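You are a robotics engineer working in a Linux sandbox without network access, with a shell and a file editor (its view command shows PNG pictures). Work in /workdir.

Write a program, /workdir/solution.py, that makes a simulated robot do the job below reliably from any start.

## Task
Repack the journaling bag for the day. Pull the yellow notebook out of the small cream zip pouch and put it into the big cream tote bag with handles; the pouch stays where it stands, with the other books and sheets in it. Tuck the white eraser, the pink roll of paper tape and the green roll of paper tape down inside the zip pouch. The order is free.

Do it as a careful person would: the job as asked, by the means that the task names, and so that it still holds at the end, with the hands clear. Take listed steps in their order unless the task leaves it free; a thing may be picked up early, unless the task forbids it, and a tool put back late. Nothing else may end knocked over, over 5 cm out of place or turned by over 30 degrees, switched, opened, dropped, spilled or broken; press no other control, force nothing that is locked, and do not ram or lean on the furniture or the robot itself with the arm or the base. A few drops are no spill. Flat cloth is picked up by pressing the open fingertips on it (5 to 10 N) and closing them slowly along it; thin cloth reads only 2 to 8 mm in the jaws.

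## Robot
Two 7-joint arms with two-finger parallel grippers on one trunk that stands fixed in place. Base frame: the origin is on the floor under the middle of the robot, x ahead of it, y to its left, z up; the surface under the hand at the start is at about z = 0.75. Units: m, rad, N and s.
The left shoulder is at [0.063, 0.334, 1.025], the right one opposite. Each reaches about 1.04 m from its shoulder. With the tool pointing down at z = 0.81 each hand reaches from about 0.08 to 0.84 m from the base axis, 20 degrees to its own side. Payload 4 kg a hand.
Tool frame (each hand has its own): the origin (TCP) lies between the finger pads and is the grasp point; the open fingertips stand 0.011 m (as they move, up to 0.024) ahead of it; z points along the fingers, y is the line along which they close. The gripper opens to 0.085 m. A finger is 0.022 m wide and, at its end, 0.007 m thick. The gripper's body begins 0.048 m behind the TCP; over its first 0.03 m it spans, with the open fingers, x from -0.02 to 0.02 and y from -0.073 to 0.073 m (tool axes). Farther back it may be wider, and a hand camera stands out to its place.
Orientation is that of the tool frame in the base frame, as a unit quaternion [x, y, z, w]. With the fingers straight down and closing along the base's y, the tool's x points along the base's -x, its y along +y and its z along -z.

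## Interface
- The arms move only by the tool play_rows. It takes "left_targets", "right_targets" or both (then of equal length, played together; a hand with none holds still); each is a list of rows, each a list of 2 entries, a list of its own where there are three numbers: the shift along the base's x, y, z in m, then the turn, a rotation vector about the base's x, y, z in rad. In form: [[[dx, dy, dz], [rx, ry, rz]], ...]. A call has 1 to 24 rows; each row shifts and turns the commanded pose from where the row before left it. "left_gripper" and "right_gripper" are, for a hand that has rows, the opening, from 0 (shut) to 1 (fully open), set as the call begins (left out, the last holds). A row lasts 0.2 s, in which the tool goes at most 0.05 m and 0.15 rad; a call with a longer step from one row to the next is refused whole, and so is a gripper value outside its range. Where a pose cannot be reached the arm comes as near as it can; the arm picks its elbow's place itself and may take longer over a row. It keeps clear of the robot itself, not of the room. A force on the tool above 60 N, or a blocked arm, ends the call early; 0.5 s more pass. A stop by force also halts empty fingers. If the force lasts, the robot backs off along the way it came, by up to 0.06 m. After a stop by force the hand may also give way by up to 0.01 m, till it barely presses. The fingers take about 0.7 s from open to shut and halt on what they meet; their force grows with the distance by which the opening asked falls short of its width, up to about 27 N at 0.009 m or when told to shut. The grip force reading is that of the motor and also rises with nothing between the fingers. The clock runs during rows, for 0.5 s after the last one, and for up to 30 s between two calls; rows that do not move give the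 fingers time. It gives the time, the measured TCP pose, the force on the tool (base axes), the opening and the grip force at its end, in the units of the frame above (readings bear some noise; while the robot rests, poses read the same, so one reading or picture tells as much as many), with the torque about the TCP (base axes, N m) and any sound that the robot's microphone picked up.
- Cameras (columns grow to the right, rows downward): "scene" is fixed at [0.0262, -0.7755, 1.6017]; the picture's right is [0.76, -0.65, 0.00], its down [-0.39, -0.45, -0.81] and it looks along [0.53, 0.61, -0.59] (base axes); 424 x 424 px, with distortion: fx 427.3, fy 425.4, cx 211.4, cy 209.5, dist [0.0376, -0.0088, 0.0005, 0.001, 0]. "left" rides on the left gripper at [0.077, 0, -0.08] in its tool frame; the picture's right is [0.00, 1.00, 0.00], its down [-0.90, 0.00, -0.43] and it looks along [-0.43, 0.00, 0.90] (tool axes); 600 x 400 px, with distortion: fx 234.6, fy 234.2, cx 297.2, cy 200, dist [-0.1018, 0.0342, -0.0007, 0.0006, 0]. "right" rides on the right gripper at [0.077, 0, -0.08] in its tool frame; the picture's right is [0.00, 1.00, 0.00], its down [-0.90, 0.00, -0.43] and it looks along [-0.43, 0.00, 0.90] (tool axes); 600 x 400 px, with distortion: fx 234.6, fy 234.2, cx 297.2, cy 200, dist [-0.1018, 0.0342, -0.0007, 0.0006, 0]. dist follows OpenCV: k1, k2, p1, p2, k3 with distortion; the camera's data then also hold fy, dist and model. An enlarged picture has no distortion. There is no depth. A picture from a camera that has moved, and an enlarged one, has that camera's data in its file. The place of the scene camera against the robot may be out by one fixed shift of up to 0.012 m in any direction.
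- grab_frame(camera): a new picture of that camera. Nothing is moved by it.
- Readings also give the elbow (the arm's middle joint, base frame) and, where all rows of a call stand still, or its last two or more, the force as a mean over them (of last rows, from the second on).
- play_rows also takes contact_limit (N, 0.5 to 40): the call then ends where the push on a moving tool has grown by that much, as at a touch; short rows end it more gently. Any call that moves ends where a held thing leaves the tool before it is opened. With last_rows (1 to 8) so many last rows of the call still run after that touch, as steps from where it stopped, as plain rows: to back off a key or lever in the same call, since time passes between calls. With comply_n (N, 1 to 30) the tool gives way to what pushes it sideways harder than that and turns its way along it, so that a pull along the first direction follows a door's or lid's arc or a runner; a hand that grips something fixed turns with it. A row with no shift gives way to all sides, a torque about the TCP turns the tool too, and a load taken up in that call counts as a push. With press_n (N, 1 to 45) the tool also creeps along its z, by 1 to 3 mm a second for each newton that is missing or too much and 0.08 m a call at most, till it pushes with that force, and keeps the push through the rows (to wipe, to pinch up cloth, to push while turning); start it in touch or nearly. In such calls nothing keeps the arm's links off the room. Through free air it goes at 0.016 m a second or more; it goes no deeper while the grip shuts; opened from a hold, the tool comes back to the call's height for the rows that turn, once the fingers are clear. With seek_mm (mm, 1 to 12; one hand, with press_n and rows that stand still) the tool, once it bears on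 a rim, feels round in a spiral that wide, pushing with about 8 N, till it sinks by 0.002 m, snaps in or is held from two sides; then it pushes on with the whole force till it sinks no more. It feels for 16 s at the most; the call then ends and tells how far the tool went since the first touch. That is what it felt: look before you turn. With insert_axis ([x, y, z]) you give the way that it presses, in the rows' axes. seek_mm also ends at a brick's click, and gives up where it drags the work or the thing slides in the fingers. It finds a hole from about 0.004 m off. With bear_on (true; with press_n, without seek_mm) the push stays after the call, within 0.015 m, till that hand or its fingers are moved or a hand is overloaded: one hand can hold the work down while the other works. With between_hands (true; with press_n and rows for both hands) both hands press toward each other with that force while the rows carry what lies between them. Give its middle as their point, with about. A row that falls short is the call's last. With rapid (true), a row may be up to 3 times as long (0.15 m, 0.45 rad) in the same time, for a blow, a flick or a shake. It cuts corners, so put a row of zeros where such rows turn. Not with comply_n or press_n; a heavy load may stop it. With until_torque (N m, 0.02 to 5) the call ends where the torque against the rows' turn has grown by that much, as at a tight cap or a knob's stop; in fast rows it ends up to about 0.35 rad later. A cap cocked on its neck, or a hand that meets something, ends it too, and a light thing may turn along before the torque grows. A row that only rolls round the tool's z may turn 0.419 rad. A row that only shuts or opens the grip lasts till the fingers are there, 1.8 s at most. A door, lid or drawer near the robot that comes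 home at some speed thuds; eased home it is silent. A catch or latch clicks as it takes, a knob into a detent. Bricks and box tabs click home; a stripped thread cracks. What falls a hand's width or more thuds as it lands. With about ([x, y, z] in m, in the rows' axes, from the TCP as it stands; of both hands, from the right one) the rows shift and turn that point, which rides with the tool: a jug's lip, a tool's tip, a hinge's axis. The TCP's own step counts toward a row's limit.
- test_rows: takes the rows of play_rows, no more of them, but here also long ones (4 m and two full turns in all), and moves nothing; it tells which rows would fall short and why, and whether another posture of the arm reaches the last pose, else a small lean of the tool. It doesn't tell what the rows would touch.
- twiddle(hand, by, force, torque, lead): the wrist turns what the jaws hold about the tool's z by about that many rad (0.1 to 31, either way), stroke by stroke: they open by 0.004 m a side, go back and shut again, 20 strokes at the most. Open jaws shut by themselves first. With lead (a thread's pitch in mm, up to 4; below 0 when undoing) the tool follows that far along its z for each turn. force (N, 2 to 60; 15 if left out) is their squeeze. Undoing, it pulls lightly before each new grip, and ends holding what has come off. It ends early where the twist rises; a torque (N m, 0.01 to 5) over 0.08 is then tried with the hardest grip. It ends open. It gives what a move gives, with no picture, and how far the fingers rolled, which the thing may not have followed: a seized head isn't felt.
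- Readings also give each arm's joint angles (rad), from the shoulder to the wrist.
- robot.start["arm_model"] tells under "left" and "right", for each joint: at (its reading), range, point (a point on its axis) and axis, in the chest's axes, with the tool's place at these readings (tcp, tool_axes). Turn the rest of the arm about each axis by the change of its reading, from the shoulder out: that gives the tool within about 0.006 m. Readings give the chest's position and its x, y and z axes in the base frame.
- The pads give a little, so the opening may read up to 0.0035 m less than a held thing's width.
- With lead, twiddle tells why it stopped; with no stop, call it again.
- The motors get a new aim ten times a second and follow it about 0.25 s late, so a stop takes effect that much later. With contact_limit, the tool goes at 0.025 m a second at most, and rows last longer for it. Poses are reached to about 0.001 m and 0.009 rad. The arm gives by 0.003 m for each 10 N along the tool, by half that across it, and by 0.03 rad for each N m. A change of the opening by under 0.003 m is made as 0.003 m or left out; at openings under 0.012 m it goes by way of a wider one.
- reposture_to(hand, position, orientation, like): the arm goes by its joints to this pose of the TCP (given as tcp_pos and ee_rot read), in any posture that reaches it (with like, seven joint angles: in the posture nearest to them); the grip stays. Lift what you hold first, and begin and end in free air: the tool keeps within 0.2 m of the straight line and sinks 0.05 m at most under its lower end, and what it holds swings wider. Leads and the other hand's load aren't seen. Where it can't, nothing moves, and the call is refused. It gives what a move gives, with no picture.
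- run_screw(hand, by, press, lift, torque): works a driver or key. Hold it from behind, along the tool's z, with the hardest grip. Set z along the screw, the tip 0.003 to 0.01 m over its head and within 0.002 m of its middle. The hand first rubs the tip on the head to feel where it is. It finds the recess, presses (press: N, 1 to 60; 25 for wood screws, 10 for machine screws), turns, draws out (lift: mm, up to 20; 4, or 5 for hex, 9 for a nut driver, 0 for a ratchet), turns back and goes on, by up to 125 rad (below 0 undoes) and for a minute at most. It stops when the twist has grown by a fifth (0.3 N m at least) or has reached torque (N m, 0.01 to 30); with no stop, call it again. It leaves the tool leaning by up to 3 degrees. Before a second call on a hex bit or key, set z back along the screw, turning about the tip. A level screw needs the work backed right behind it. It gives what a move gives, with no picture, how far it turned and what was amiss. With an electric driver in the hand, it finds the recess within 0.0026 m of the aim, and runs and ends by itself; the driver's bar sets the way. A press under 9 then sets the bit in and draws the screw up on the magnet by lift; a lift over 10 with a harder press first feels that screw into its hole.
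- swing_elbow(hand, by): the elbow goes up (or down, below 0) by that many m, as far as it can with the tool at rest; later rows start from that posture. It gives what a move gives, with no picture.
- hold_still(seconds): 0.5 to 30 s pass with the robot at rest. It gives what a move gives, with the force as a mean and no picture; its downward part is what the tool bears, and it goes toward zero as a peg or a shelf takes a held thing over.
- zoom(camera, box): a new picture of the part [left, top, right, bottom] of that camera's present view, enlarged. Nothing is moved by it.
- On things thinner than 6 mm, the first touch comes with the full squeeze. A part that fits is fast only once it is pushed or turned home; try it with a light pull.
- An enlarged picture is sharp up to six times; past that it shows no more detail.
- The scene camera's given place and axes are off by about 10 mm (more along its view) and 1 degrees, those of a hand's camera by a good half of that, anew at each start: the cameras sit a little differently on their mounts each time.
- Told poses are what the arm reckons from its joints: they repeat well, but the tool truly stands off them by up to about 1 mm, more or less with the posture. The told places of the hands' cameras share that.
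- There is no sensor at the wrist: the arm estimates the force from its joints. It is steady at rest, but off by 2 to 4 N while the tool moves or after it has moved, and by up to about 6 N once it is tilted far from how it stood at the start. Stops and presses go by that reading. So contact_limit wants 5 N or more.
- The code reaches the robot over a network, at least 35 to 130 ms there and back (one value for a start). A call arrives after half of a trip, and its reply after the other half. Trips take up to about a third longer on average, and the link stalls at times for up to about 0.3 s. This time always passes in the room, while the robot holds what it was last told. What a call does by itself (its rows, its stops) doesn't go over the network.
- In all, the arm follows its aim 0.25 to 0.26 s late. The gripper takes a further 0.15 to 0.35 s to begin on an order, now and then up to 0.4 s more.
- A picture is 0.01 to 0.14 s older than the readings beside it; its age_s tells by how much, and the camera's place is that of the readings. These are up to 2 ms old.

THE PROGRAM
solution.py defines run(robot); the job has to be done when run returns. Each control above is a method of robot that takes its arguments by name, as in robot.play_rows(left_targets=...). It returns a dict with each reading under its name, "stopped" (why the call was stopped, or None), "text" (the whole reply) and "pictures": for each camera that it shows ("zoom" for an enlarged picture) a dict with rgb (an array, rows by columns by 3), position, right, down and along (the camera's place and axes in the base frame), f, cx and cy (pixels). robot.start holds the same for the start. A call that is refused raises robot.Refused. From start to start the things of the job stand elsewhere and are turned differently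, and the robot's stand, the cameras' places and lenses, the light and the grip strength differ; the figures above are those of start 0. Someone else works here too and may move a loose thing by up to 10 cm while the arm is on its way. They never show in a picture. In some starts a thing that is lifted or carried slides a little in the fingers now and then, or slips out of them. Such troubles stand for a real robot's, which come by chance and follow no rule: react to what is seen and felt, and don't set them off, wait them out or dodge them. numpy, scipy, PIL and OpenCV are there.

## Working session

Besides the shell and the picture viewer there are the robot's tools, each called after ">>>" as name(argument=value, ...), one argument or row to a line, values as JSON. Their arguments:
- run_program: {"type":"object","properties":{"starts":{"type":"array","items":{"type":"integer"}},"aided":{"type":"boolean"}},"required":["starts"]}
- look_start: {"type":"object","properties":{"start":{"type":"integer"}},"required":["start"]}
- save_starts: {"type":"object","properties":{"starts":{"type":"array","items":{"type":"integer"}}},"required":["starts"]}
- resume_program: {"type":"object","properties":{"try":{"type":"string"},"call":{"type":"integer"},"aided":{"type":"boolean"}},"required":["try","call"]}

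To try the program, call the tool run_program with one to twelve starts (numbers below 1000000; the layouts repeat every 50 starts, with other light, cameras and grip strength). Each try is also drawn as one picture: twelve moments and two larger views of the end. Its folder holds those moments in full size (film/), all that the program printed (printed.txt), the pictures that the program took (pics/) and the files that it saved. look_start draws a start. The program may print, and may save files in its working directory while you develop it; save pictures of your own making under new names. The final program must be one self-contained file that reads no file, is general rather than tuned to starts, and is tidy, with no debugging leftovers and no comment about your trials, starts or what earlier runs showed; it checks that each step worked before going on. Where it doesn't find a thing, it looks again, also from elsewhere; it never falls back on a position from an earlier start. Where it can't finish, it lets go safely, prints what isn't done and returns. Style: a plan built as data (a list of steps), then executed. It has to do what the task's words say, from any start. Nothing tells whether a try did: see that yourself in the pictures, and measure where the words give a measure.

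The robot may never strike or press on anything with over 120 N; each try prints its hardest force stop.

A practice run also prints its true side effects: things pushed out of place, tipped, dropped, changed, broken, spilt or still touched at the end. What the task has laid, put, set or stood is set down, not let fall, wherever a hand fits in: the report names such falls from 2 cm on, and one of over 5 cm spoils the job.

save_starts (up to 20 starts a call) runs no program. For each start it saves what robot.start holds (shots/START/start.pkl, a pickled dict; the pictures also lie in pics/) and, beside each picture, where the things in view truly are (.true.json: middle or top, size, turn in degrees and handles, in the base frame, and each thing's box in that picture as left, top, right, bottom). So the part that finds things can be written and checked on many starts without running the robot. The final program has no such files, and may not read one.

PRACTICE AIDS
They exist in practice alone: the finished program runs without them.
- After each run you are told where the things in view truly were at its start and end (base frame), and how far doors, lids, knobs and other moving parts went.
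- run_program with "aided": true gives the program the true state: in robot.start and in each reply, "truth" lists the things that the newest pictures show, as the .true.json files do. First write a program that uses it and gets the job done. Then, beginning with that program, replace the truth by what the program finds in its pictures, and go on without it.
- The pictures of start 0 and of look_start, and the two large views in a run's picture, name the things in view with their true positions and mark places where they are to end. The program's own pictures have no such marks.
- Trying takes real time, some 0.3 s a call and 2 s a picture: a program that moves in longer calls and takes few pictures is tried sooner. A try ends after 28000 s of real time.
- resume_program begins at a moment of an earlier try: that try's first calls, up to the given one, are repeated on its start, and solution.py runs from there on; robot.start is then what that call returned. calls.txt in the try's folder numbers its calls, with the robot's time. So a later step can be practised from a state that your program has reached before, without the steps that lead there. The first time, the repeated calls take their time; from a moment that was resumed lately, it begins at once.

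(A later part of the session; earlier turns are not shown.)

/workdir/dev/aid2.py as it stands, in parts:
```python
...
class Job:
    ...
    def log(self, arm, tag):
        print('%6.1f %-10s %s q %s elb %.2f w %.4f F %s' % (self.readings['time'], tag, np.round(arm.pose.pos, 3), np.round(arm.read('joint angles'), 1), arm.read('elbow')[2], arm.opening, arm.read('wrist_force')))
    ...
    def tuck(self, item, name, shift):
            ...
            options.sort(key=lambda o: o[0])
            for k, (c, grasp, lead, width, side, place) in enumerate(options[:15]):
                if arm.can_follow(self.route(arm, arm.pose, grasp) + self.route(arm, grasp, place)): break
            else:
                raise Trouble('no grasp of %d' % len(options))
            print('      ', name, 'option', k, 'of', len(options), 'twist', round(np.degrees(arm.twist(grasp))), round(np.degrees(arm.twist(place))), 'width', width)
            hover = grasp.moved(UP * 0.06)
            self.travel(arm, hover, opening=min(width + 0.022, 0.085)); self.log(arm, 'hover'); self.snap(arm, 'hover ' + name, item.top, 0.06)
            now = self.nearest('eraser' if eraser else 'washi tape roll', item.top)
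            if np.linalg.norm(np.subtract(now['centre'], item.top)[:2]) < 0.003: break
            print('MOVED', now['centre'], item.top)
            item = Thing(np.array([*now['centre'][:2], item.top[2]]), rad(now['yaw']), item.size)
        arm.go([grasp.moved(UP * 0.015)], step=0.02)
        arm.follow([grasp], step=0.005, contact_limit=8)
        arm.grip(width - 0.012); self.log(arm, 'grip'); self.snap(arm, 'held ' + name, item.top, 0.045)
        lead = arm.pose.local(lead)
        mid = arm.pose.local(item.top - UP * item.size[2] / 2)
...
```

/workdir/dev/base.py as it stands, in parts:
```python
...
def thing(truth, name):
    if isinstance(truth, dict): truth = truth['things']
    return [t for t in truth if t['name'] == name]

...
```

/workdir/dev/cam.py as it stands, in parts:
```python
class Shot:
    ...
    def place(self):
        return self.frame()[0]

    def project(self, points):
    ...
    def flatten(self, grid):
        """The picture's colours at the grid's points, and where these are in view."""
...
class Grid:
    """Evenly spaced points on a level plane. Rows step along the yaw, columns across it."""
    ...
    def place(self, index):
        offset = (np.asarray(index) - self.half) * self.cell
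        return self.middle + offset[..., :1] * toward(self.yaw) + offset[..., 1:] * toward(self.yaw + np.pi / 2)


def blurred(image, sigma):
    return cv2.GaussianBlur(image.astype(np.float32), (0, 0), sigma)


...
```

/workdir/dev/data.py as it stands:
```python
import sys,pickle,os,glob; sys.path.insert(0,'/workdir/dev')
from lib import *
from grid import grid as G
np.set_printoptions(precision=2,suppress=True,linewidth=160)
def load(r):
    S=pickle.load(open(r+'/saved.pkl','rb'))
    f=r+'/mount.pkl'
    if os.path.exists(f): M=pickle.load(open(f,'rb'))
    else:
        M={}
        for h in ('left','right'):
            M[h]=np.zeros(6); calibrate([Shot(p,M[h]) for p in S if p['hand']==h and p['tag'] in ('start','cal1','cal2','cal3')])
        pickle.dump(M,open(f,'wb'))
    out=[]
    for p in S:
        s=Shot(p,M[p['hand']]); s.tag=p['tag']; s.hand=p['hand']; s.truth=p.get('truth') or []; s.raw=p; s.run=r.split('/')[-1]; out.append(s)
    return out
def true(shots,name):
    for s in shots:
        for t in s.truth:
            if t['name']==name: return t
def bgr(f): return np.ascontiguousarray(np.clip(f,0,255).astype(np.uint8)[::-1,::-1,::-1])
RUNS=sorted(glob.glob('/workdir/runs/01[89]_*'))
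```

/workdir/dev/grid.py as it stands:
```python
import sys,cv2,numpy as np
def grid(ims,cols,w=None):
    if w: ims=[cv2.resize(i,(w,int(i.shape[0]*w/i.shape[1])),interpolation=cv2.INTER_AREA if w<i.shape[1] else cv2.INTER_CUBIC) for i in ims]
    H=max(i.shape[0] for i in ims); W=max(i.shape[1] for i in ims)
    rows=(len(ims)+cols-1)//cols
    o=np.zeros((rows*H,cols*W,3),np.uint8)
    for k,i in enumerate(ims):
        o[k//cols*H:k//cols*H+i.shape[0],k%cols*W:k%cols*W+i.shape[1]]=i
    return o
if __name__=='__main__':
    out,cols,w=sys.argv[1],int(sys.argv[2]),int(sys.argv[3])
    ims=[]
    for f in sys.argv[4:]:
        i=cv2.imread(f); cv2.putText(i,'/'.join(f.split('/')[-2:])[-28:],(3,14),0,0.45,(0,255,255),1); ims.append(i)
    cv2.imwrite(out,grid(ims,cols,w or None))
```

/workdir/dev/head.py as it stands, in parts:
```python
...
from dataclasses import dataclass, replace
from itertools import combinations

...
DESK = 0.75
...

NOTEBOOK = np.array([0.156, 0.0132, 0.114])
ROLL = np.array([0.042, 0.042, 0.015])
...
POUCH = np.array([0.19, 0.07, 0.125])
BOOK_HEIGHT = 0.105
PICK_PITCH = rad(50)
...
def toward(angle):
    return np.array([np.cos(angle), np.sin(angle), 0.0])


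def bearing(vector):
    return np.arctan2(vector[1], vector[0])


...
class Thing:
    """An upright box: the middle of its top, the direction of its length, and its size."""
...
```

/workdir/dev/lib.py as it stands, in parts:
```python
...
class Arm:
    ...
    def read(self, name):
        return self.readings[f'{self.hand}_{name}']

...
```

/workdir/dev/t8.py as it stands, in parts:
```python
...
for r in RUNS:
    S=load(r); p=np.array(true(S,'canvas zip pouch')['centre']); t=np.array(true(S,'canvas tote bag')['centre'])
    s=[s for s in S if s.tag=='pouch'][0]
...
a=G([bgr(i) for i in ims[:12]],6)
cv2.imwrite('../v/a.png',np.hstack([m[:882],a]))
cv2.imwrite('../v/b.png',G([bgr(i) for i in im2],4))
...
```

View /workdir/v/a.png

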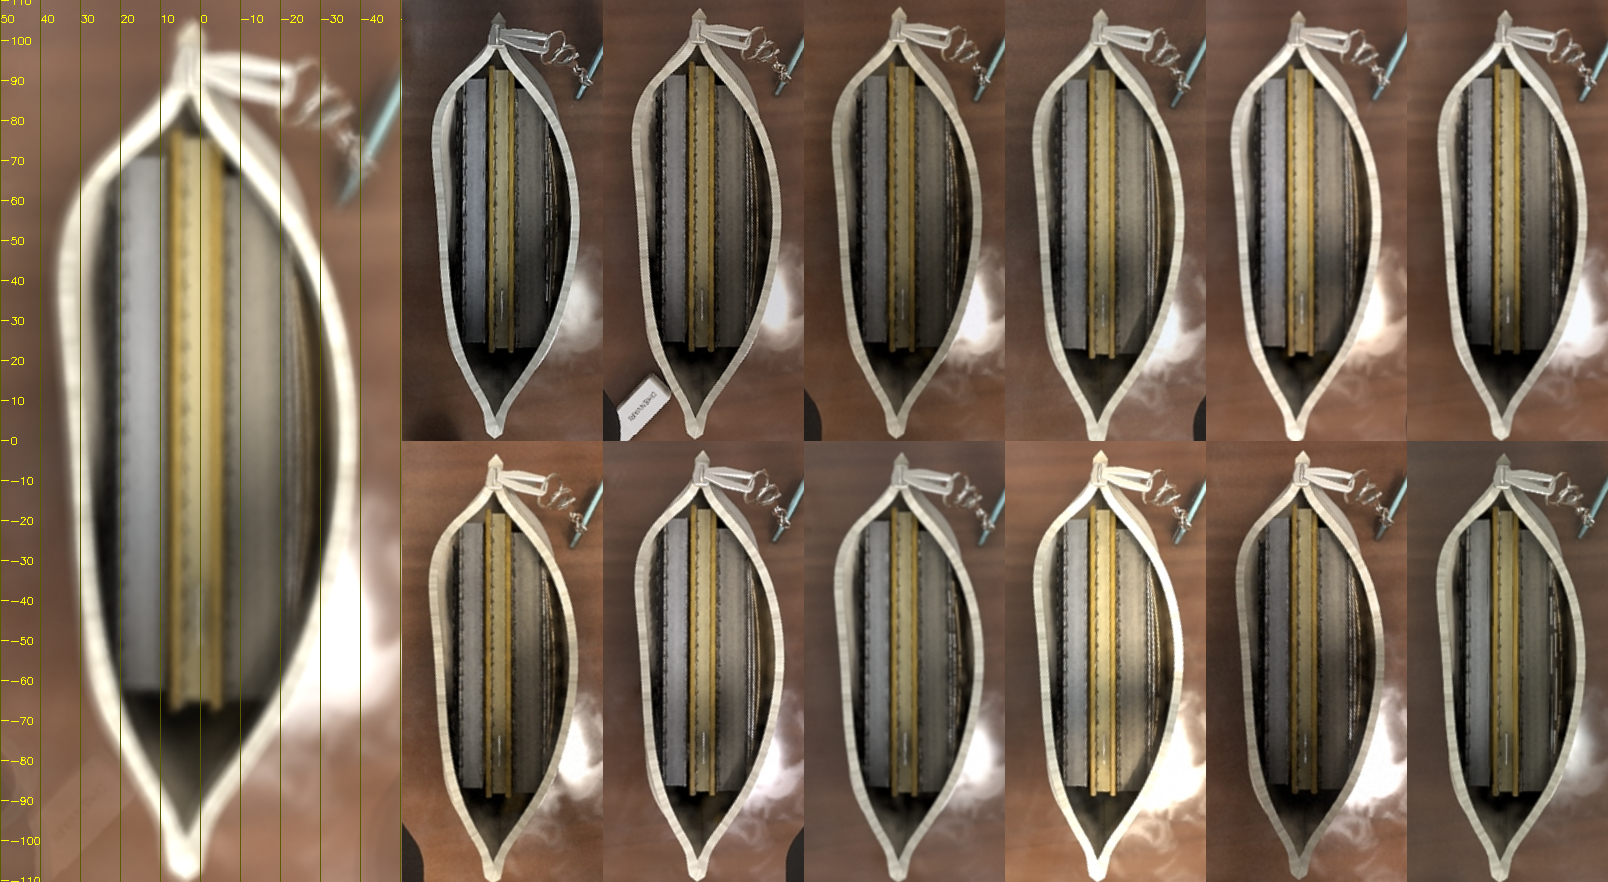

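View /workdir/v/b.png

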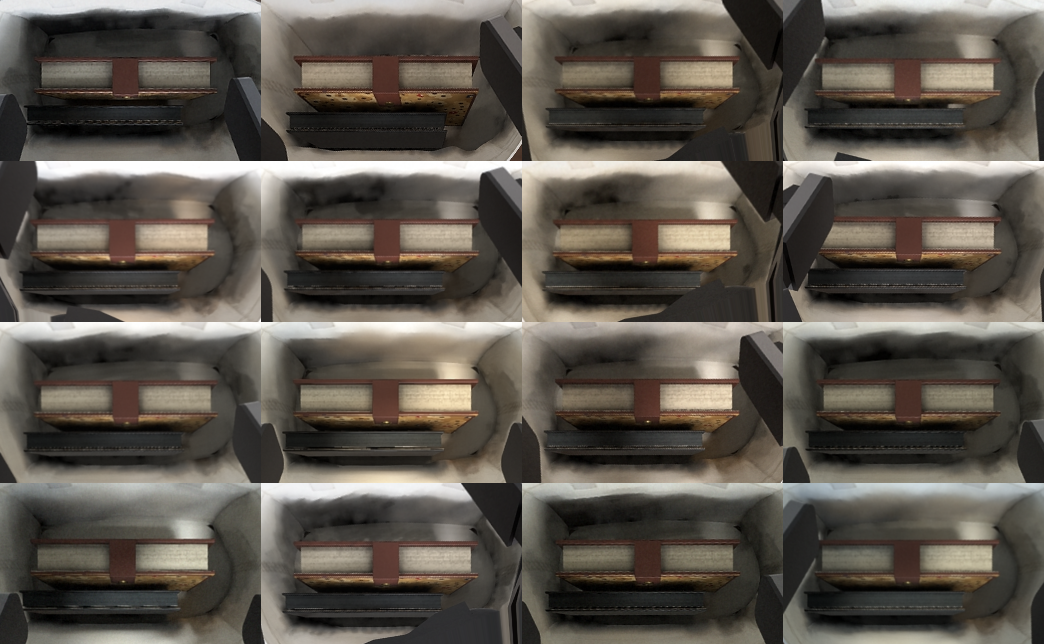

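```bash
cd /workdir; cat > dev/find.py <<'EOF'

BRIGHTER = (1.0, 1.0, 1.0)
REDDER = (8.0, -8.0, 0.0)
YELLOWER = (3.0, 3.0, -6.0)


def edges(corners, colour, count):
    """Probes along a line of corners (mm). To the left of the line the colour is stronger than to its right."""
    corners = np.array(corners, float) / 1000
    run = np.r_[0, np.cumsum(np.linalg.norm(np.diff(corners, axis=0), axis=1))]
    marks = np.linspace(0, run[-1], count + 1)
    stops = np.column_stack([np.interp(marks, run, column) for column in corners.T])
    return [((a + b) / 2, bearing(b - a) + np.pi / 2, colour) for a, b in zip(stops, stops[1:])]


def circle(radius, colour, count, inside=True):
    return [(radius / 1000 * toward(angle)[:2], angle + np.pi * inside, colour)
            for angle in np.linspace(0, 2 * np.pi, count, endpoint=False)]


def rectangle(u0, u1, v0, v1, colour, along, across):
    corners = [(u0, v0), (u1, v0), (u1, v1), (u0, v1), (u0, v0)]
    return [probe for i, count in enumerate([along, across] * 2) for probe in edges(corners[i:i + 2], colour, count)]


@dataclass(eq=False)
class Model:
    """What a thing's top looks like: its edges, the turn after which it looks the same, and its size."""
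    size: np.ndarray
    probes: list
    period: float

    @property
    def level(self):
        return DESK + self.size[2]


POUCH_MOUTH = [(-98, 4), (-78, 15), (-55, 24), (-25, 28), (15, 29.5), (50, 31), (63, 27), (86, 3),
               (65, -12), (35, -27), (5, -34), (-25, -31), (-55, -21), (-80, -8), (-98, 4)]
ROLL = Model(np.array([0.042, 0.042, 0.015]), circle(21, BRIGHTER, 24) + circle(15, BRIGHTER, 24, inside=False), 0)
ERASER = Model(np.array([0.062, 0.022, 0.012]), rectangle(-31, 31, -11, 11, BRIGHTER, 10, 6), np.pi)
POUCH = Model(np.array([0.21, 0.07, 0.125]), edges(POUCH_MOUTH, BRIGHTER, 48), 2 * np.pi)
NOTEBOOK = Model(np.array([0.152, 0.0132, 0.115]), rectangle(-76, 76, -6.6, 6.6, YELLOWER, 16, 3), np.pi)
PLANNER = Model(np.array([0.184, 0.036, 0.136]),
                rectangle(-13, 13, -14, 14, REDDER, 0, 6)
                + [probe for sign in (1, -1) for probe in edges([(-90 * sign, -18 * sign), (90 * sign, -18 * sign)], REDDER, 8)]
                + [probe for u in (-85, 15) for probe in rectangle(u, u + 70, -14, 14, tuple(np.negative(REDDER)), 4, 0)]
                + rectangle(-86, 86, -13, 13, BRIGHTER, 0, 3), np.pi)


def search(shot, model, grid, turns, count=1):
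    """The places on the grid where the model fits best, as pairs of a score (at most 1) and a thing."""
    flat, seen = shot.flatten(grid)
    level = blurred(np.log(flat + 12), 1.0)
    slopes = np.gradient(level * 2.8, axis=(0, 1))
    margin = int(max(np.linalg.norm(probe[0]) for probe in model.probes) / grid.cell) + 2
    rows, columns = seen.shape

    @cache
    def response(colour, direction):
        along, across, _ = toward(direction * np.pi / 12)
        contrast = (along * slopes[0] + across * slopes[1]) @ np.float32(colour)
        return np.pad((np.tanh(contrast) * seen).astype(np.float32), margin)

    best, best_turn = np.full(seen.shape, -np.inf, np.float32), np.zeros(seen.shape)
    for turn in turns:
        total = np.zeros_like(best)
        for point, normal, colour in model.probes:
            offset = point[0] * toward(turn) + point[1] * toward(turn + np.pi / 2)
            row, column = np.round(offset[:2] / grid.cell).astype(int) + margin
            total += response(colour, round((normal + turn) * 12 / np.pi) % 24)[row:row + rows, column:column + columns]
        best_turn[total > best] = turn
        best = np.maximum(best, total)
    peaks = np.argwhere(best == ndimage.maximum_filter(best, int(0.03 / grid.cell)))
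    peaks = peaks[np.argsort(-best[tuple(peaks.T)])[:count]]
    return [(best[tuple(peak)] / len(model.probes), Thing(grid.place(peak), grid.yaw + best_turn[tuple(peak)], model.size))
            for peak in peaks]


def scan(shot, model, middle, extent, cell, count=1):
    """Searches a square of the desk for the model at any turn."""
    turns = np.arange(0, model.period + 1e-6, 2.5 * cell / model.size[0])
    return search(shot, model, Grid([*middle[:2], model.level], 0, extent, extent, cell), turns, count)


def refine(shot, model, thing, cell):
    """Fits the model more finely where it was found."""
    grid = Grid(thing.top, thing.yaw, *(model.size[:2] + 0.025), cell)
    turns = np.arange(-10, 11) * cell / model.size[0] if model.period else [0]
    return search(shot, model, grid, turns)[0]

EOF
python3 - <<'EOF'
h=open('/workdir/dev/head.py').read()
h=h.replace('from itertools','from functools import cache\nfrom itertools')
a=h.index('NOTEBOOK = np'); b=h.index('BOOK_HEIGHT')
h=h[:a]+h[b:]
open('/workdir/dev/head.py','w').write(h)
EOF
cd dev; cat head.py arm.py cam.py find.py > lib.py; cat > t9.py <<'EOF'
from data import *
import time
def allt(S,name):
    o=[]
    for s in S[:12]:
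        for t in s.truth:
            if t['name']==name and all(np.linalg.norm(np.subtract(t['centre'],q)[:2])>0.02 for q in o): o.append(np.array(t['centre']))
    return o
for r in RUNS[4:]:
    S=load(r); line=r[-9:]
    for name,model,tags,cell in [('canvas zip pouch',POUCH,('cal2','cal3'),0.0025),('canvas tote bag',PLANNER,('cal3',),0.0025),('eraser',ERASER,('cal2',),0.002),('washi tape roll',ROLL,('cal2',),0.002)]:
        T=allt(S,name); t0=time.time(); hit=[[] for _ in T]; bad=0
        for s in S:
            if s.tag in tags:
                for sc,th in scan(s,model,s.place+[0.2*(s.tag=='cal3'),0,0],1.1,cell,4):
                    d=[np.linalg.norm((th.top-t)[:2]) for t in T]
                    if min(d)<0.025: hit[int(np.argmin(d))].append(round(float(sc),2))
                    elif sc>bad: bad=sc; where=th.top[:2]-allt(S,'canvas zip pouch')[0][:2]*[0,1]
        line+=f' | {name[-5:]} {hit} bad {bad:.2f} {where} {time.time()-t0:.0f}s'
    print(line)
EOF
python3 t9.py
```

```text
_start101 | pouch [[0.77, 0.8, 0.59, 0.66]] bad 0.77 [0.37 0.12] 8s | e bag [[0.58, 0.41]] bad 0.39 [1.07 0.59] 3s | raser [[0.81, 0.96]] bad 0.87 [ 1.01 -0.56] 1s |  roll [[0.92, 0.79], [0.9]] bad 0.36 [0.19 0.04] 1s
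_start102 | pouch [[0.55, 0.85, 0.95]] bad 0.76 [0.59 0.34] 7s | e bag [[0.51, 0.57]] bad 0.40 [1.04 0.65] 2s | raser [[0.98]] bad 0.76 [ 0.95 -0.56] 1s |  roll [[0.76, 0.72], [0.8]] bad 0.35 [0.61 0.03] 1s
_start107 | pouch [[0.56, 0.66, 0.68, 0.69]] bad 0.77 [ 0.69 -0.29] 6s | e bag [[0.58, 0.63]] bad 0.38 [1.03 0.62] 2s | raser [[0.98]] bad 0.87 [ 0.96 -0.56] 1s |  roll [[0.4, 0.93], [0.88]] bad 0.42 [0.61 0.06] 1s
_start108 | pouch [[0.79, 0.84, 0.62]] bad 0.76 [0.39 0.17] 8s | e bag [[0.61, 0.46]] bad 0.37 [1.03 0.59] 3s | raser [[]] bad 0.89 [ 0.96 -0.56] 1s |  roll [[0.89], [0.84]] bad 0.36 [0.23 0.1 ] 1s
_start109 | pouch [[0.92, 0.8]] bad 0.71 [0.91 0.2 ] 8s | e bag [[0.49, 0.56]] bad 0.38 [1.03 0.54] 2s | raser [[]] bad 0.73 [0.62 0.03] 2s |  roll [[0.87, 0.84], [0.79]] bad 0.35 [ 0.8  -0.08] 1s
_start113 | pouch [[0.66, 0.6, 0.6, 0.63]] bad 0.72 [ 0.38 -0.03] 7s | e bag [[0.64]] bad 0.39 [1.02 0.54] 2s | raser [[0.97]] bad 0.86 [ 0.68 -0.29] 1s |  roll [[0.93], [0.9]] bad 0.39 [ 0.8  -0.08] 1s
_start115 | pouch [[0.58, 0.83, 0.96, 0.6]] bad 0.77 [0.62 0.32] 8s | e bag [[0.6, 0.66]] bad 0.39 [1.04 0.65] 2s | raser [[0.83]] bad 0.77 [ 0.68 -0.29] 1s |  roll [[0.95, 0.95], [0.93, 0.87]] bad 0.39 [0.99 0.18] 1s
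_start131 | pouch [[0.9, 0.97]] bad 0.71 [0.91 0.21] 9s | e bag [[0.6]] bad 0.38 [1.03 0.52] 3s | raser [[0.98, 0.92]] bad 0.88 [ 0.69 -0.29] 1s |  roll [[0.96], [0.6]] bad 0.40 [ 0.22 -0.2 ] 1s
_start133 | pouch [[0.69, 0.73, 0.7, 0.76]] bad 0.78 [ 0.37 -0.03] 7s | e bag [[0.63]] bad 0.40 [1.02 0.55] 2s | raser [[0.98, 0.97]] bad 0.87 [ 0.68 -0.29] 1s |  roll [[0.7], [0.86]] bad 0.41 [ 0.81 -0.08] 1s
_start134 | pouch [[0.63, 0.72, 0.77, 0.57]] bad 0.73 [ 0.68 -0.29] 8s | e bag [[0.53, 0.57]] bad 0.40 [0.8  0.15] 3s | raser [[0.84, 0.95]] bad 0.91 [ 0.96 -0.56] 1s |  roll [[0.82, 0.85], [0.82, 0.84]] bad 0.44 [0.61 0.06] 1s
_start143 | pouch [[0.94, 0.97, 0.54]] bad 0.72 [0.91 0.21] 8s | e bag [[0.66]] bad 0.39 [1.03 0.52] 2s | raser [[0.99]] bad 0.91 [ 0.69 -0.29] 1s |  roll [[0.93], [0.97]] bad 0.40 [ 0.94 -0.38] 1s
_start147 | pouch [[0.79, 0.83, 0.68]] bad 0.74 [ 0.67 -0.4 ] 7s | e bag [[0.6, 0.61]] bad 0.39 [1.04 0.6 ] 3s | raser [[0.9, 0.98]] bad 0.88 [ 0.96 -0.56] 2s |  roll [[0.92, 0.94], [0.93]] bad 0.40 [ 0.51 -0.31] 1s
```

```bash
cd /workdir/dev; cat > t10.py <<'EOF'
from data import *
ims=[]
for r in [x for x in RUNS if x[-3:] in ('108','109','101')]:
    S=load(r); p=true(S,'canvas zip pouch')['centre']; e=true(S,'eraser')['centre']
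    for s in S:
        if s.hand=='right' and s.tag=='cal2' or s.hand=='left' and s.tag=='cal3' or s.tag=='above' and len(ims)%3==2:
            i=np.ascontiguousarray(s.rgb[...,::-1]); u=s.project(np.array(e)); cv2.circle(i,(int(u[0]),int(u[1])),22,(0,255,0)); cv2.putText(i,s.run+s.tag,(3,15),0,0.5,(0,255,255)); ims.append(i)
cv2.imwrite('../v/a.png',G(ims,3,500))
EOF
python3 t10.py
```

```text
(no output)
```

View /workdir/v/a.png

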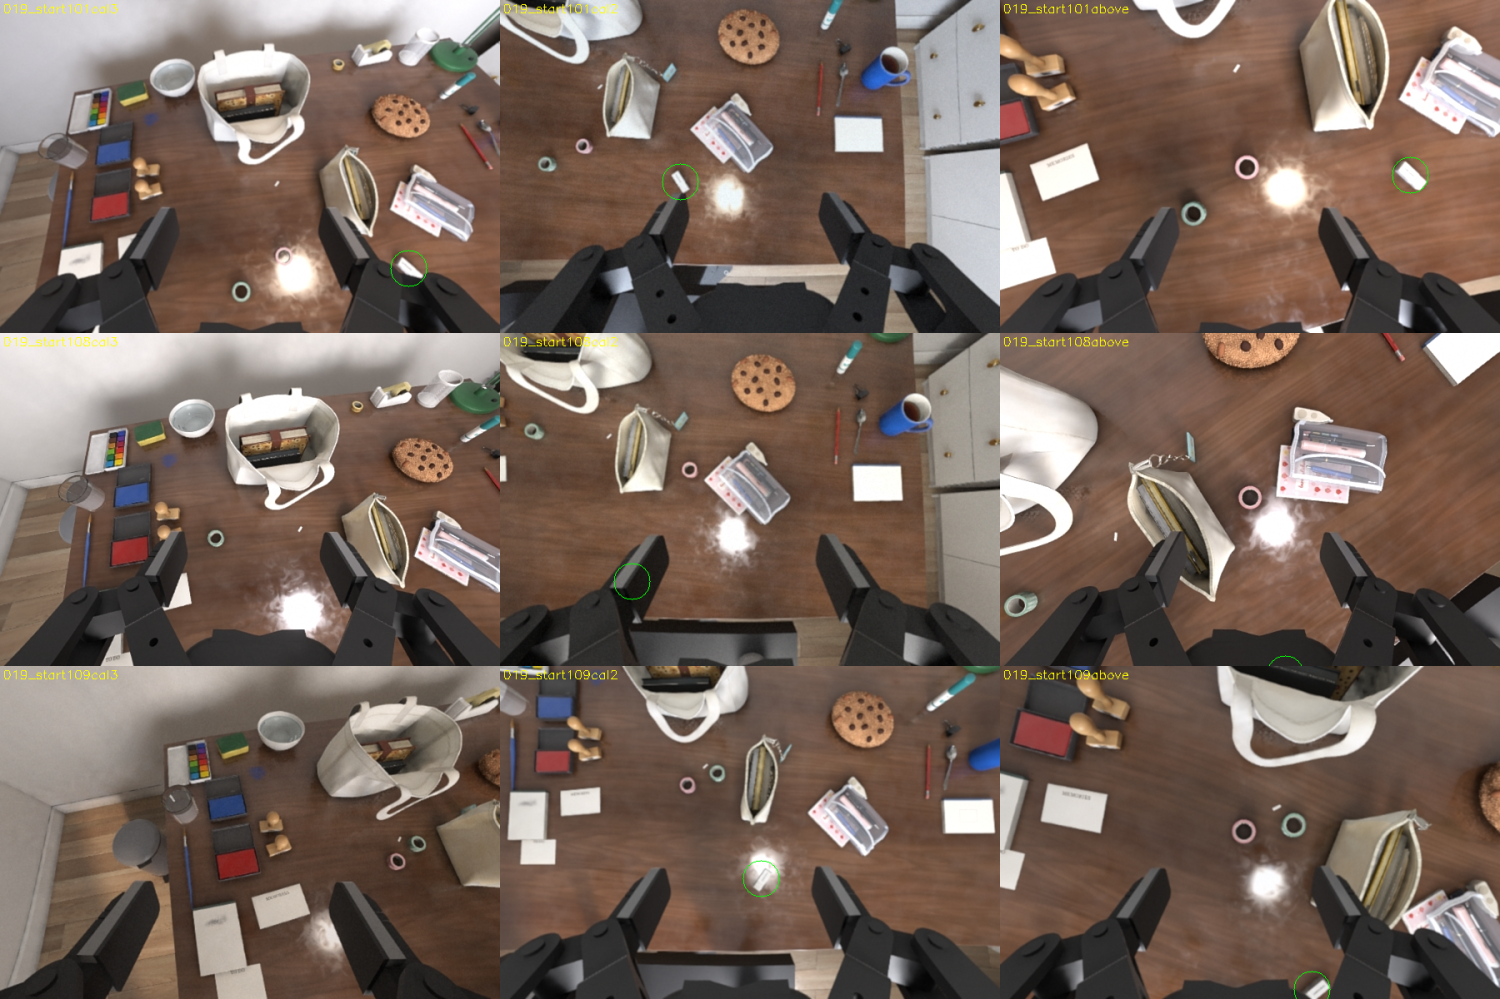

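```bash
cd /workdir/dev; wc -l *.py; cat head.py arm.py cam.py
```

```text
  220 aid1.py
  233 aid2.py
  110 arm.py
  101 base.py
  119 cam.py
   23 data.py
   26 e1.py
   23 e10.py
   38 e2.py
   20 e3.py
   17 e4.py
   17 e5.py
   18 e6.py
   25 e7.py
    5 e8.py
   33 e9.py
   91 find.py
   20 geo.py
   15 grid.py
   97 head.py
   11 lay.py
  417 lib.py
   10 mont.py
   12 show.py
   10 t1.py
    8 t10.py
   32 t2.py
   13 t3.py
   22 t4.py
    8 t5.py
   11 t6.py
   20 t7.py
   15 t8.py
   20 t9.py
 1860 total
"""Repack the journaling bag: yellow notebook into the tote, eraser and tape rolls into the zip pouch."""
from dataclasses import dataclass, replace
from functools import cache
from itertools import combinations

import cv2
import numpy as np
from scipy import ndimage
from scipy.optimize import least_squares
from scipy.spatial.transform import Rotation

rad = np.radians
UP = np.array([0.0, 0.0, 1.0])
DESK = 0.75
FINGERS_DOWN = Rotation.from_quat([1, 0, 0, 0])
CAMERA_ON_TOOL = np.array([0.077, 0.0, -0.08])
CAMERA_TILT = rad(25.5)
FULL_OPENING = 0.085
TIP_AHEAD = 0.024
WRIST_BEHIND = 0.309
WRIST_REACH = 0.725

BOOK_HEIGHT = 0.105
PICK_PITCH = rad(50)


class Trouble(Exception):
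    """A step did not work out."""


def wrap(angle, period=2 * np.pi):
    return (angle + period / 2) % period - period / 2


def toward(angle):
    return np.array([np.cos(angle), np.sin(angle), 0.0])


def bearing(vector):
    return np.arctan2(vector[1], vector[0])


@dataclass(eq=False)
class Pose:
    """A tool pose. The camera is on the side of the heading, and a positive pitch leans the fingers that way."""
    pos: np.ndarray
    heading: float = 0.0
    pitch: float = 0.0
    roll: float = 0.0

    @classmethod
    def of(cls, pos, rot):
        heading, nod, roll = (rot * FINGERS_DOWN.inv()).as_euler('ZYX')
        return cls(np.array(pos, float), heading, -nod, roll)

    @classmethod
    def putting(cls, tool_point, place, *angles):
        """The pose with these angles that brings a point of the tool frame to a place."""
        return cls(place - cls(np.zeros(3), *angles).point(tool_point), *angles)

    @property
    def rot(self):
        return Rotation.from_euler('ZYX', [self.heading, -self.pitch, self.roll]) * FINGERS_DOWN

    def point(self, tool_point):
        return self.pos + self.rot.apply(tool_point)

    def local(self, place):
        return self.rot.inv().apply(place - self.pos)

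    def moved(self, shift):
        return replace(self, pos=self.pos + shift)

    def at_height(self, z):
        return self.moved(UP * (z - self.pos[2]))


@dataclass(eq=False)
class Thing:
    """An upright box: the middle of its top, the direction of its length, and its size."""
    top: np.ndarray
    yaw: float
    size: np.ndarray

    @property
    def along(self):
        return toward(self.yaw)

    @property
    def across(self):
        return toward(self.yaw + np.pi / 2)

    def distance(self, points):
        d = points - self.top
        outside = np.stack([abs(d @ self.along) - self.size[0] / 2, abs(d @ self.across) - self.size[1] / 2, d[..., 2]])
        return np.linalg.norm(np.maximum(outside, 0), axis=0)


class Arm:
    """One arm: its readings, and moves along lists of poses."""

    def __init__(self, robot, hand, readings):
        self.robot, self.hand, self.readings = robot, hand, readings
        self.side = 1 if hand == 'left' else -1
        self.shoulder = np.add(robot.start['chest position'], [0.06, 0.333 * self.side, 0.0])

    def call(self, control, **arguments):
        reply = getattr(self.robot, control)(**arguments)
        self.readings.update(reply)
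        return reply

    def read(self, name):
        return self.readings[f'{self.hand}_{name}']

    @property
    def pose(self):
        return Pose.of(self.read('tcp_pos'), Rotation.from_quat(self.read('ee_rot')))

    @property
    def opening(self):
        return self.read('grip_width')

    def stretch(self, pose):
        return np.linalg.norm(pose.point([0, 0, -WRIST_BEHIND]) - self.shoulder)

    def twist(self, pose):
        """The heading against the arm's own direction; the wrist cannot turn through half a circle from it."""
        return wrap(pose.heading - bearing(pose.pos - self.shoulder))

    def eased(self, pose):
        """The pose, with the wrist leaned toward the shoulder if it is out of reach as it stands."""
        axis = np.cross(pose.rot.apply([0, 0, -1]), self.shoulder - pose.pos)
        nudge = Rotation.from_rotvec(axis / np.linalg.norm(axis) * rad(1))
        for _ in range(60):
            if self.stretch(pose) <= WRIST_REACH:
                break
            pose = Pose.of(pose.pos, nudge * pose.rot)
        return pose

    def between(self, poses, step, turn):
        """Poses about a step or a turn apart that lead from the first pose through the others."""
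        out = [poses[0]]
        for a, b in zip(poses, poses[1:]):
            swing = wrap(bearing(b.pos - self.shoulder) - bearing(a.pos - self.shoulder))
            turns = np.array([self.twist(b) - self.twist(a) + swing, b.pitch - a.pitch, b.roll - a.roll])
            if abs(wrap(turns[0])) < 0.3:
                turns[0] = wrap(turns[0])
            angle = np.hypot(abs(turns[0]) + abs(turns[2]), turns[1])
            count = int(max(np.linalg.norm(b.pos - a.pos) / step, angle / turn)) + 1
            for share in np.arange(1, count) / count:
                angles = np.add([a.heading, a.pitch, a.roll], share * turns)
                out.append(self.eased(Pose(a.pos + share * (b.pos - a.pos), *angles)))
            out.append(b)
        return out

    def rows(self, poses, step, turn):
        rows = []
        path = self.between([self.pose, *poses], step, turn)
        for a, b in zip(path, path[1:]):
            shift, rotation = b.pos - a.pos, (b.rot * a.rot.inv()).as_rotvec()
            parts = int(np.linalg.norm(rotation) / (turn * 1.14)) + 1
            rows += [[(shift / parts).tolist(), (rotation / parts).tolist()]] * parts
        return rows

    def can_follow(self, poses):
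        try:
            reply = self.robot.test_rows(**{f'{self.hand}_targets': self.rows(poses, 0.5, 0.7)})
        except self.robot.Refused:
            return False
        return 'fall short' not in reply['text']

    def follow(self, poses, step=0.04, turn=0.13, opening=None, **options):
        """Goes through the poses. Returns why the move was stopped, or None."""
        rows = self.rows(poses, step, turn)
        if opening is not None:
            options[f'{self.hand}_gripper'] = opening / FULL_OPENING
        for first in range(0, len(rows), 24):
            reply = self.call('play_rows', **{f'{self.hand}_targets': rows[first:first + 24]}, **options)
            if reply['stopped'] or 'out of reach' in reply['text']:
                return reply['stopped']
        return None

    def go(self, poses, **options):
        """Goes through the poses in free air and makes sure that it got to the last."""
        stopped = self.follow(poses, **options)
        if stopped:
            raise Trouble(f'the {self.hand} arm was stopped: {stopped}')
        if not self.is_at(poses[-1]):
            raise Trouble(f'the {self.hand} arm fell short')

    def is_at(self, goal, shift=0.006, turn=0.04):
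        now = self.pose
        return np.linalg.norm(now.pos - goal.pos) < shift and (now.rot * goal.rot.inv()).magnitude() < turn

    def settle(self, goal):
        for _ in range(2):
            if not self.is_at(goal, 0.0006, 0.006):
                self.go([goal])

    def grip(self, opening, rows=4):
        still = [[[0, 0, 0], [0, 0, 0]]] * rows
        self.call('play_rows', **{f'{self.hand}_targets': still, f'{self.hand}_gripper': opening / FULL_OPENING})

    def picture(self, box=None):
        reply = self.call('grab_frame', camera=self.hand) if box is None else self.call('zoom', camera=self.hand, box=box)
        return reply['pictures'][self.hand if box is None else 'zoom']


class Shot:
    """A picture from a hand camera. The mount is the camera's error: a shift and a turn in its own axes."""

    def __init__(self, picture, mount):
        self.rgb = picture['rgb']
        self.told_place = np.array(picture['position'], float)
        told = np.column_stack([picture['right'], picture['down'], picture['along']])
        self.told_axes = told
        self.focal = np.array([picture['f'], picture.get('fy') or picture['f']])
        self.middle = np.array([picture['cx'], picture['cy']])
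        self.lens = np.zeros(5) if picture.get('dist') is None else np.array(picture['dist'])
        self.mount = mount

    def frame(self, mount=None):
        mount = self.mount if mount is None else mount
        return self.told_place + self.told_axes @ mount[:3], self.told_axes @ Rotation.from_rotvec(mount[3:]).as_matrix()

    @property
    def place(self):
        return self.frame()[0]

    def project(self, points):
        place, axes = self.frame()
        seen = (points - place) @ axes
        depth = np.maximum(seen[..., 2], 1e-3)
        x, y = seen[..., 0] / depth, seen[..., 1] / depth
        k1, k2, p1, p2, k3 = self.lens
        r = np.minimum(x * x + y * y, 4.0)
        scale = 1 + r * (k1 + r * (k2 + r * k3))
        bent = np.stack([x * scale + 2 * p1 * x * y + p2 * (r + 2 * x * x),
                         y * scale + p1 * (r + 2 * y * y) + 2 * p2 * x * y], -1)
        return bent * self.focal + self.middle

    def flatten(self, grid):
        """The picture's colours at the grid's points, and where these are in view."""
        pixels = self.project(grid.points).astype(np.float32)
        height, width = self.rgb.shape[:2]
        seen = (pixels > 1).all(-1) & (pixels < [width - 2, height - 2]).all(-1)
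        spacing = np.linalg.norm(np.diff(pixels, axis=0), axis=-1)[seen[1:]]
        blur = 0.4 * np.median(spacing) if spacing.size else 0
        image = self.rgb.astype(np.float32)
        if blur > 0.5:
            image = cv2.GaussianBlur(image, (0, 0), blur)
        return cv2.remap(image, pixels[..., 0], pixels[..., 1], cv2.INTER_LINEAR, borderMode=cv2.BORDER_REPLICATE), seen


class Grid:
    """Evenly spaced points on a level plane. Rows step along the yaw, columns across it."""

    def __init__(self, middle, yaw, length, width, cell):
        self.middle, self.yaw, self.cell = np.array(middle, float), yaw, cell
        self.half = np.round(np.array([length, width]) / 2 / cell).astype(int)
        self.points = self.place(np.stack(np.mgrid[:2 * self.half[0] + 1, :2 * self.half[1] + 1], -1))

    def place(self, index):
        offset = (np.asarray(index) - self.half) * self.cell
        return self.middle + offset[..., :1] * toward(self.yaw) + offset[..., 1:] * toward(self.yaw + np.pi / 2)


def blurred(image, sigma):
    return cv2.GaussianBlur(image.astype(np.float32), (0, 0), sigma)


def texture(image):
    """The fine pattern of a picture, free of its lighting."""
    level = np.log(image.mean(-1) + 10)
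    detail = blurred(level, 0.8) - blurred(level, 4)
    return np.clip(128 + 45 * detail / np.sqrt(blurred(detail ** 2, 6) + 0.012 ** 2), 0, 255).astype(np.uint8)


def common_points(a, b):
    """Desk-level points at which two shots show the same detail, and how well each pair is fixed along x and y."""
    rise = max(a.place[2], b.place[2]) - DESK
    grid = Grid([*(a.place + b.place)[:2] / 2, DESK], 0, 2.4 * rise, 2.4 * rise, rise / 280)
    (flat_a, seen_a), (flat_b, seen_b) = a.flatten(grid), b.flatten(grid)
    usable = ndimage.binary_erosion(seen_a & seen_b, iterations=10)
    first, second = texture(flat_a), texture(flat_b)
    corners = cv2.goodFeaturesToTrack(first, 1200, 0.02, 9, mask=usable.astype(np.uint8), blockSize=9)
    if corners is None:
        return np.zeros((0, 3)), np.zeros((0, 3)), np.zeros((0, 2, 2))
    there, found, _ = cv2.calcOpticalFlowPyrLK(first, second, corners, None, winSize=(21, 21), maxLevel=2)
    corners, there = corners[:, 0, ::-1], there[:, 0, ::-1]
    window = np.mgrid[-10:11, -10:11][:, None]
    patches = [ndimage.map_coordinates(image - 128.0, at.T[..., None, None] + window, order=1)
               for image, at in ((first, corners), (second, there))]
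    alike = (patches[0] * patches[1]).sum((1, 2)) / (np.prod([np.linalg.norm(p, axis=(1, 2)) for p in patches], 0) + 1)
    slopes = [np.stack(np.gradient(p, axis=(1, 2)), -1) for p in patches]
    shared = np.einsum('nrci,nrcj->nij', *slopes)
    strength, ways = np.linalg.eigh(shared + shared.transpose(0, 2, 1))
    weights = np.clip(strength / (strength[:, 1:] + 1), 0, 1)[..., None] * ways.transpose(0, 2, 1)
    good = (found.ravel() > 0) & (alike > 0.65)
    return grid.place(corners[good]), grid.place(there[good]), weights[good]


def calibrate(shots):
    """Sets the shots' shared mount so that they agree on where the details of the desk are."""
    mount = shots[0].mount
    for tolerances in ((0.004, 0.0015), (0.0008, 0.0004)):
        pairs = []
        for a, b in combinations(shots, 2):
            *points, weights = common_points(a, b)
            pairs.append((weights, [(s, (p - s.place) @ s.frame()[1]) for s, p in zip((a, b), points)]))

        def misfit(guess, tolerance):
            errors = [guess / [0.008, 0.008, 0.008, 0.012, 0.012, 0.012]]
            for weights, sightings in pairs:
                hits = []
                for shot, rays in sightings:
                    place, axes = shot.frame(guess)
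                    rays = rays @ axes.T
                    hits.append(place[:2] + rays[:, :2] * (DESK - place[2]) / rays[:, 2:])
                errors.append(np.einsum('nij,nj->ni', weights, hits[0] - hits[1]).ravel() / tolerance)
            return np.concatenate(errors)

        for tolerance in tolerances:
            fit = least_squares(misfit, mount, loss='cauchy', x_scale=1e-3, args=(tolerance,))
            mount[:] = fit.x
    return fit
```

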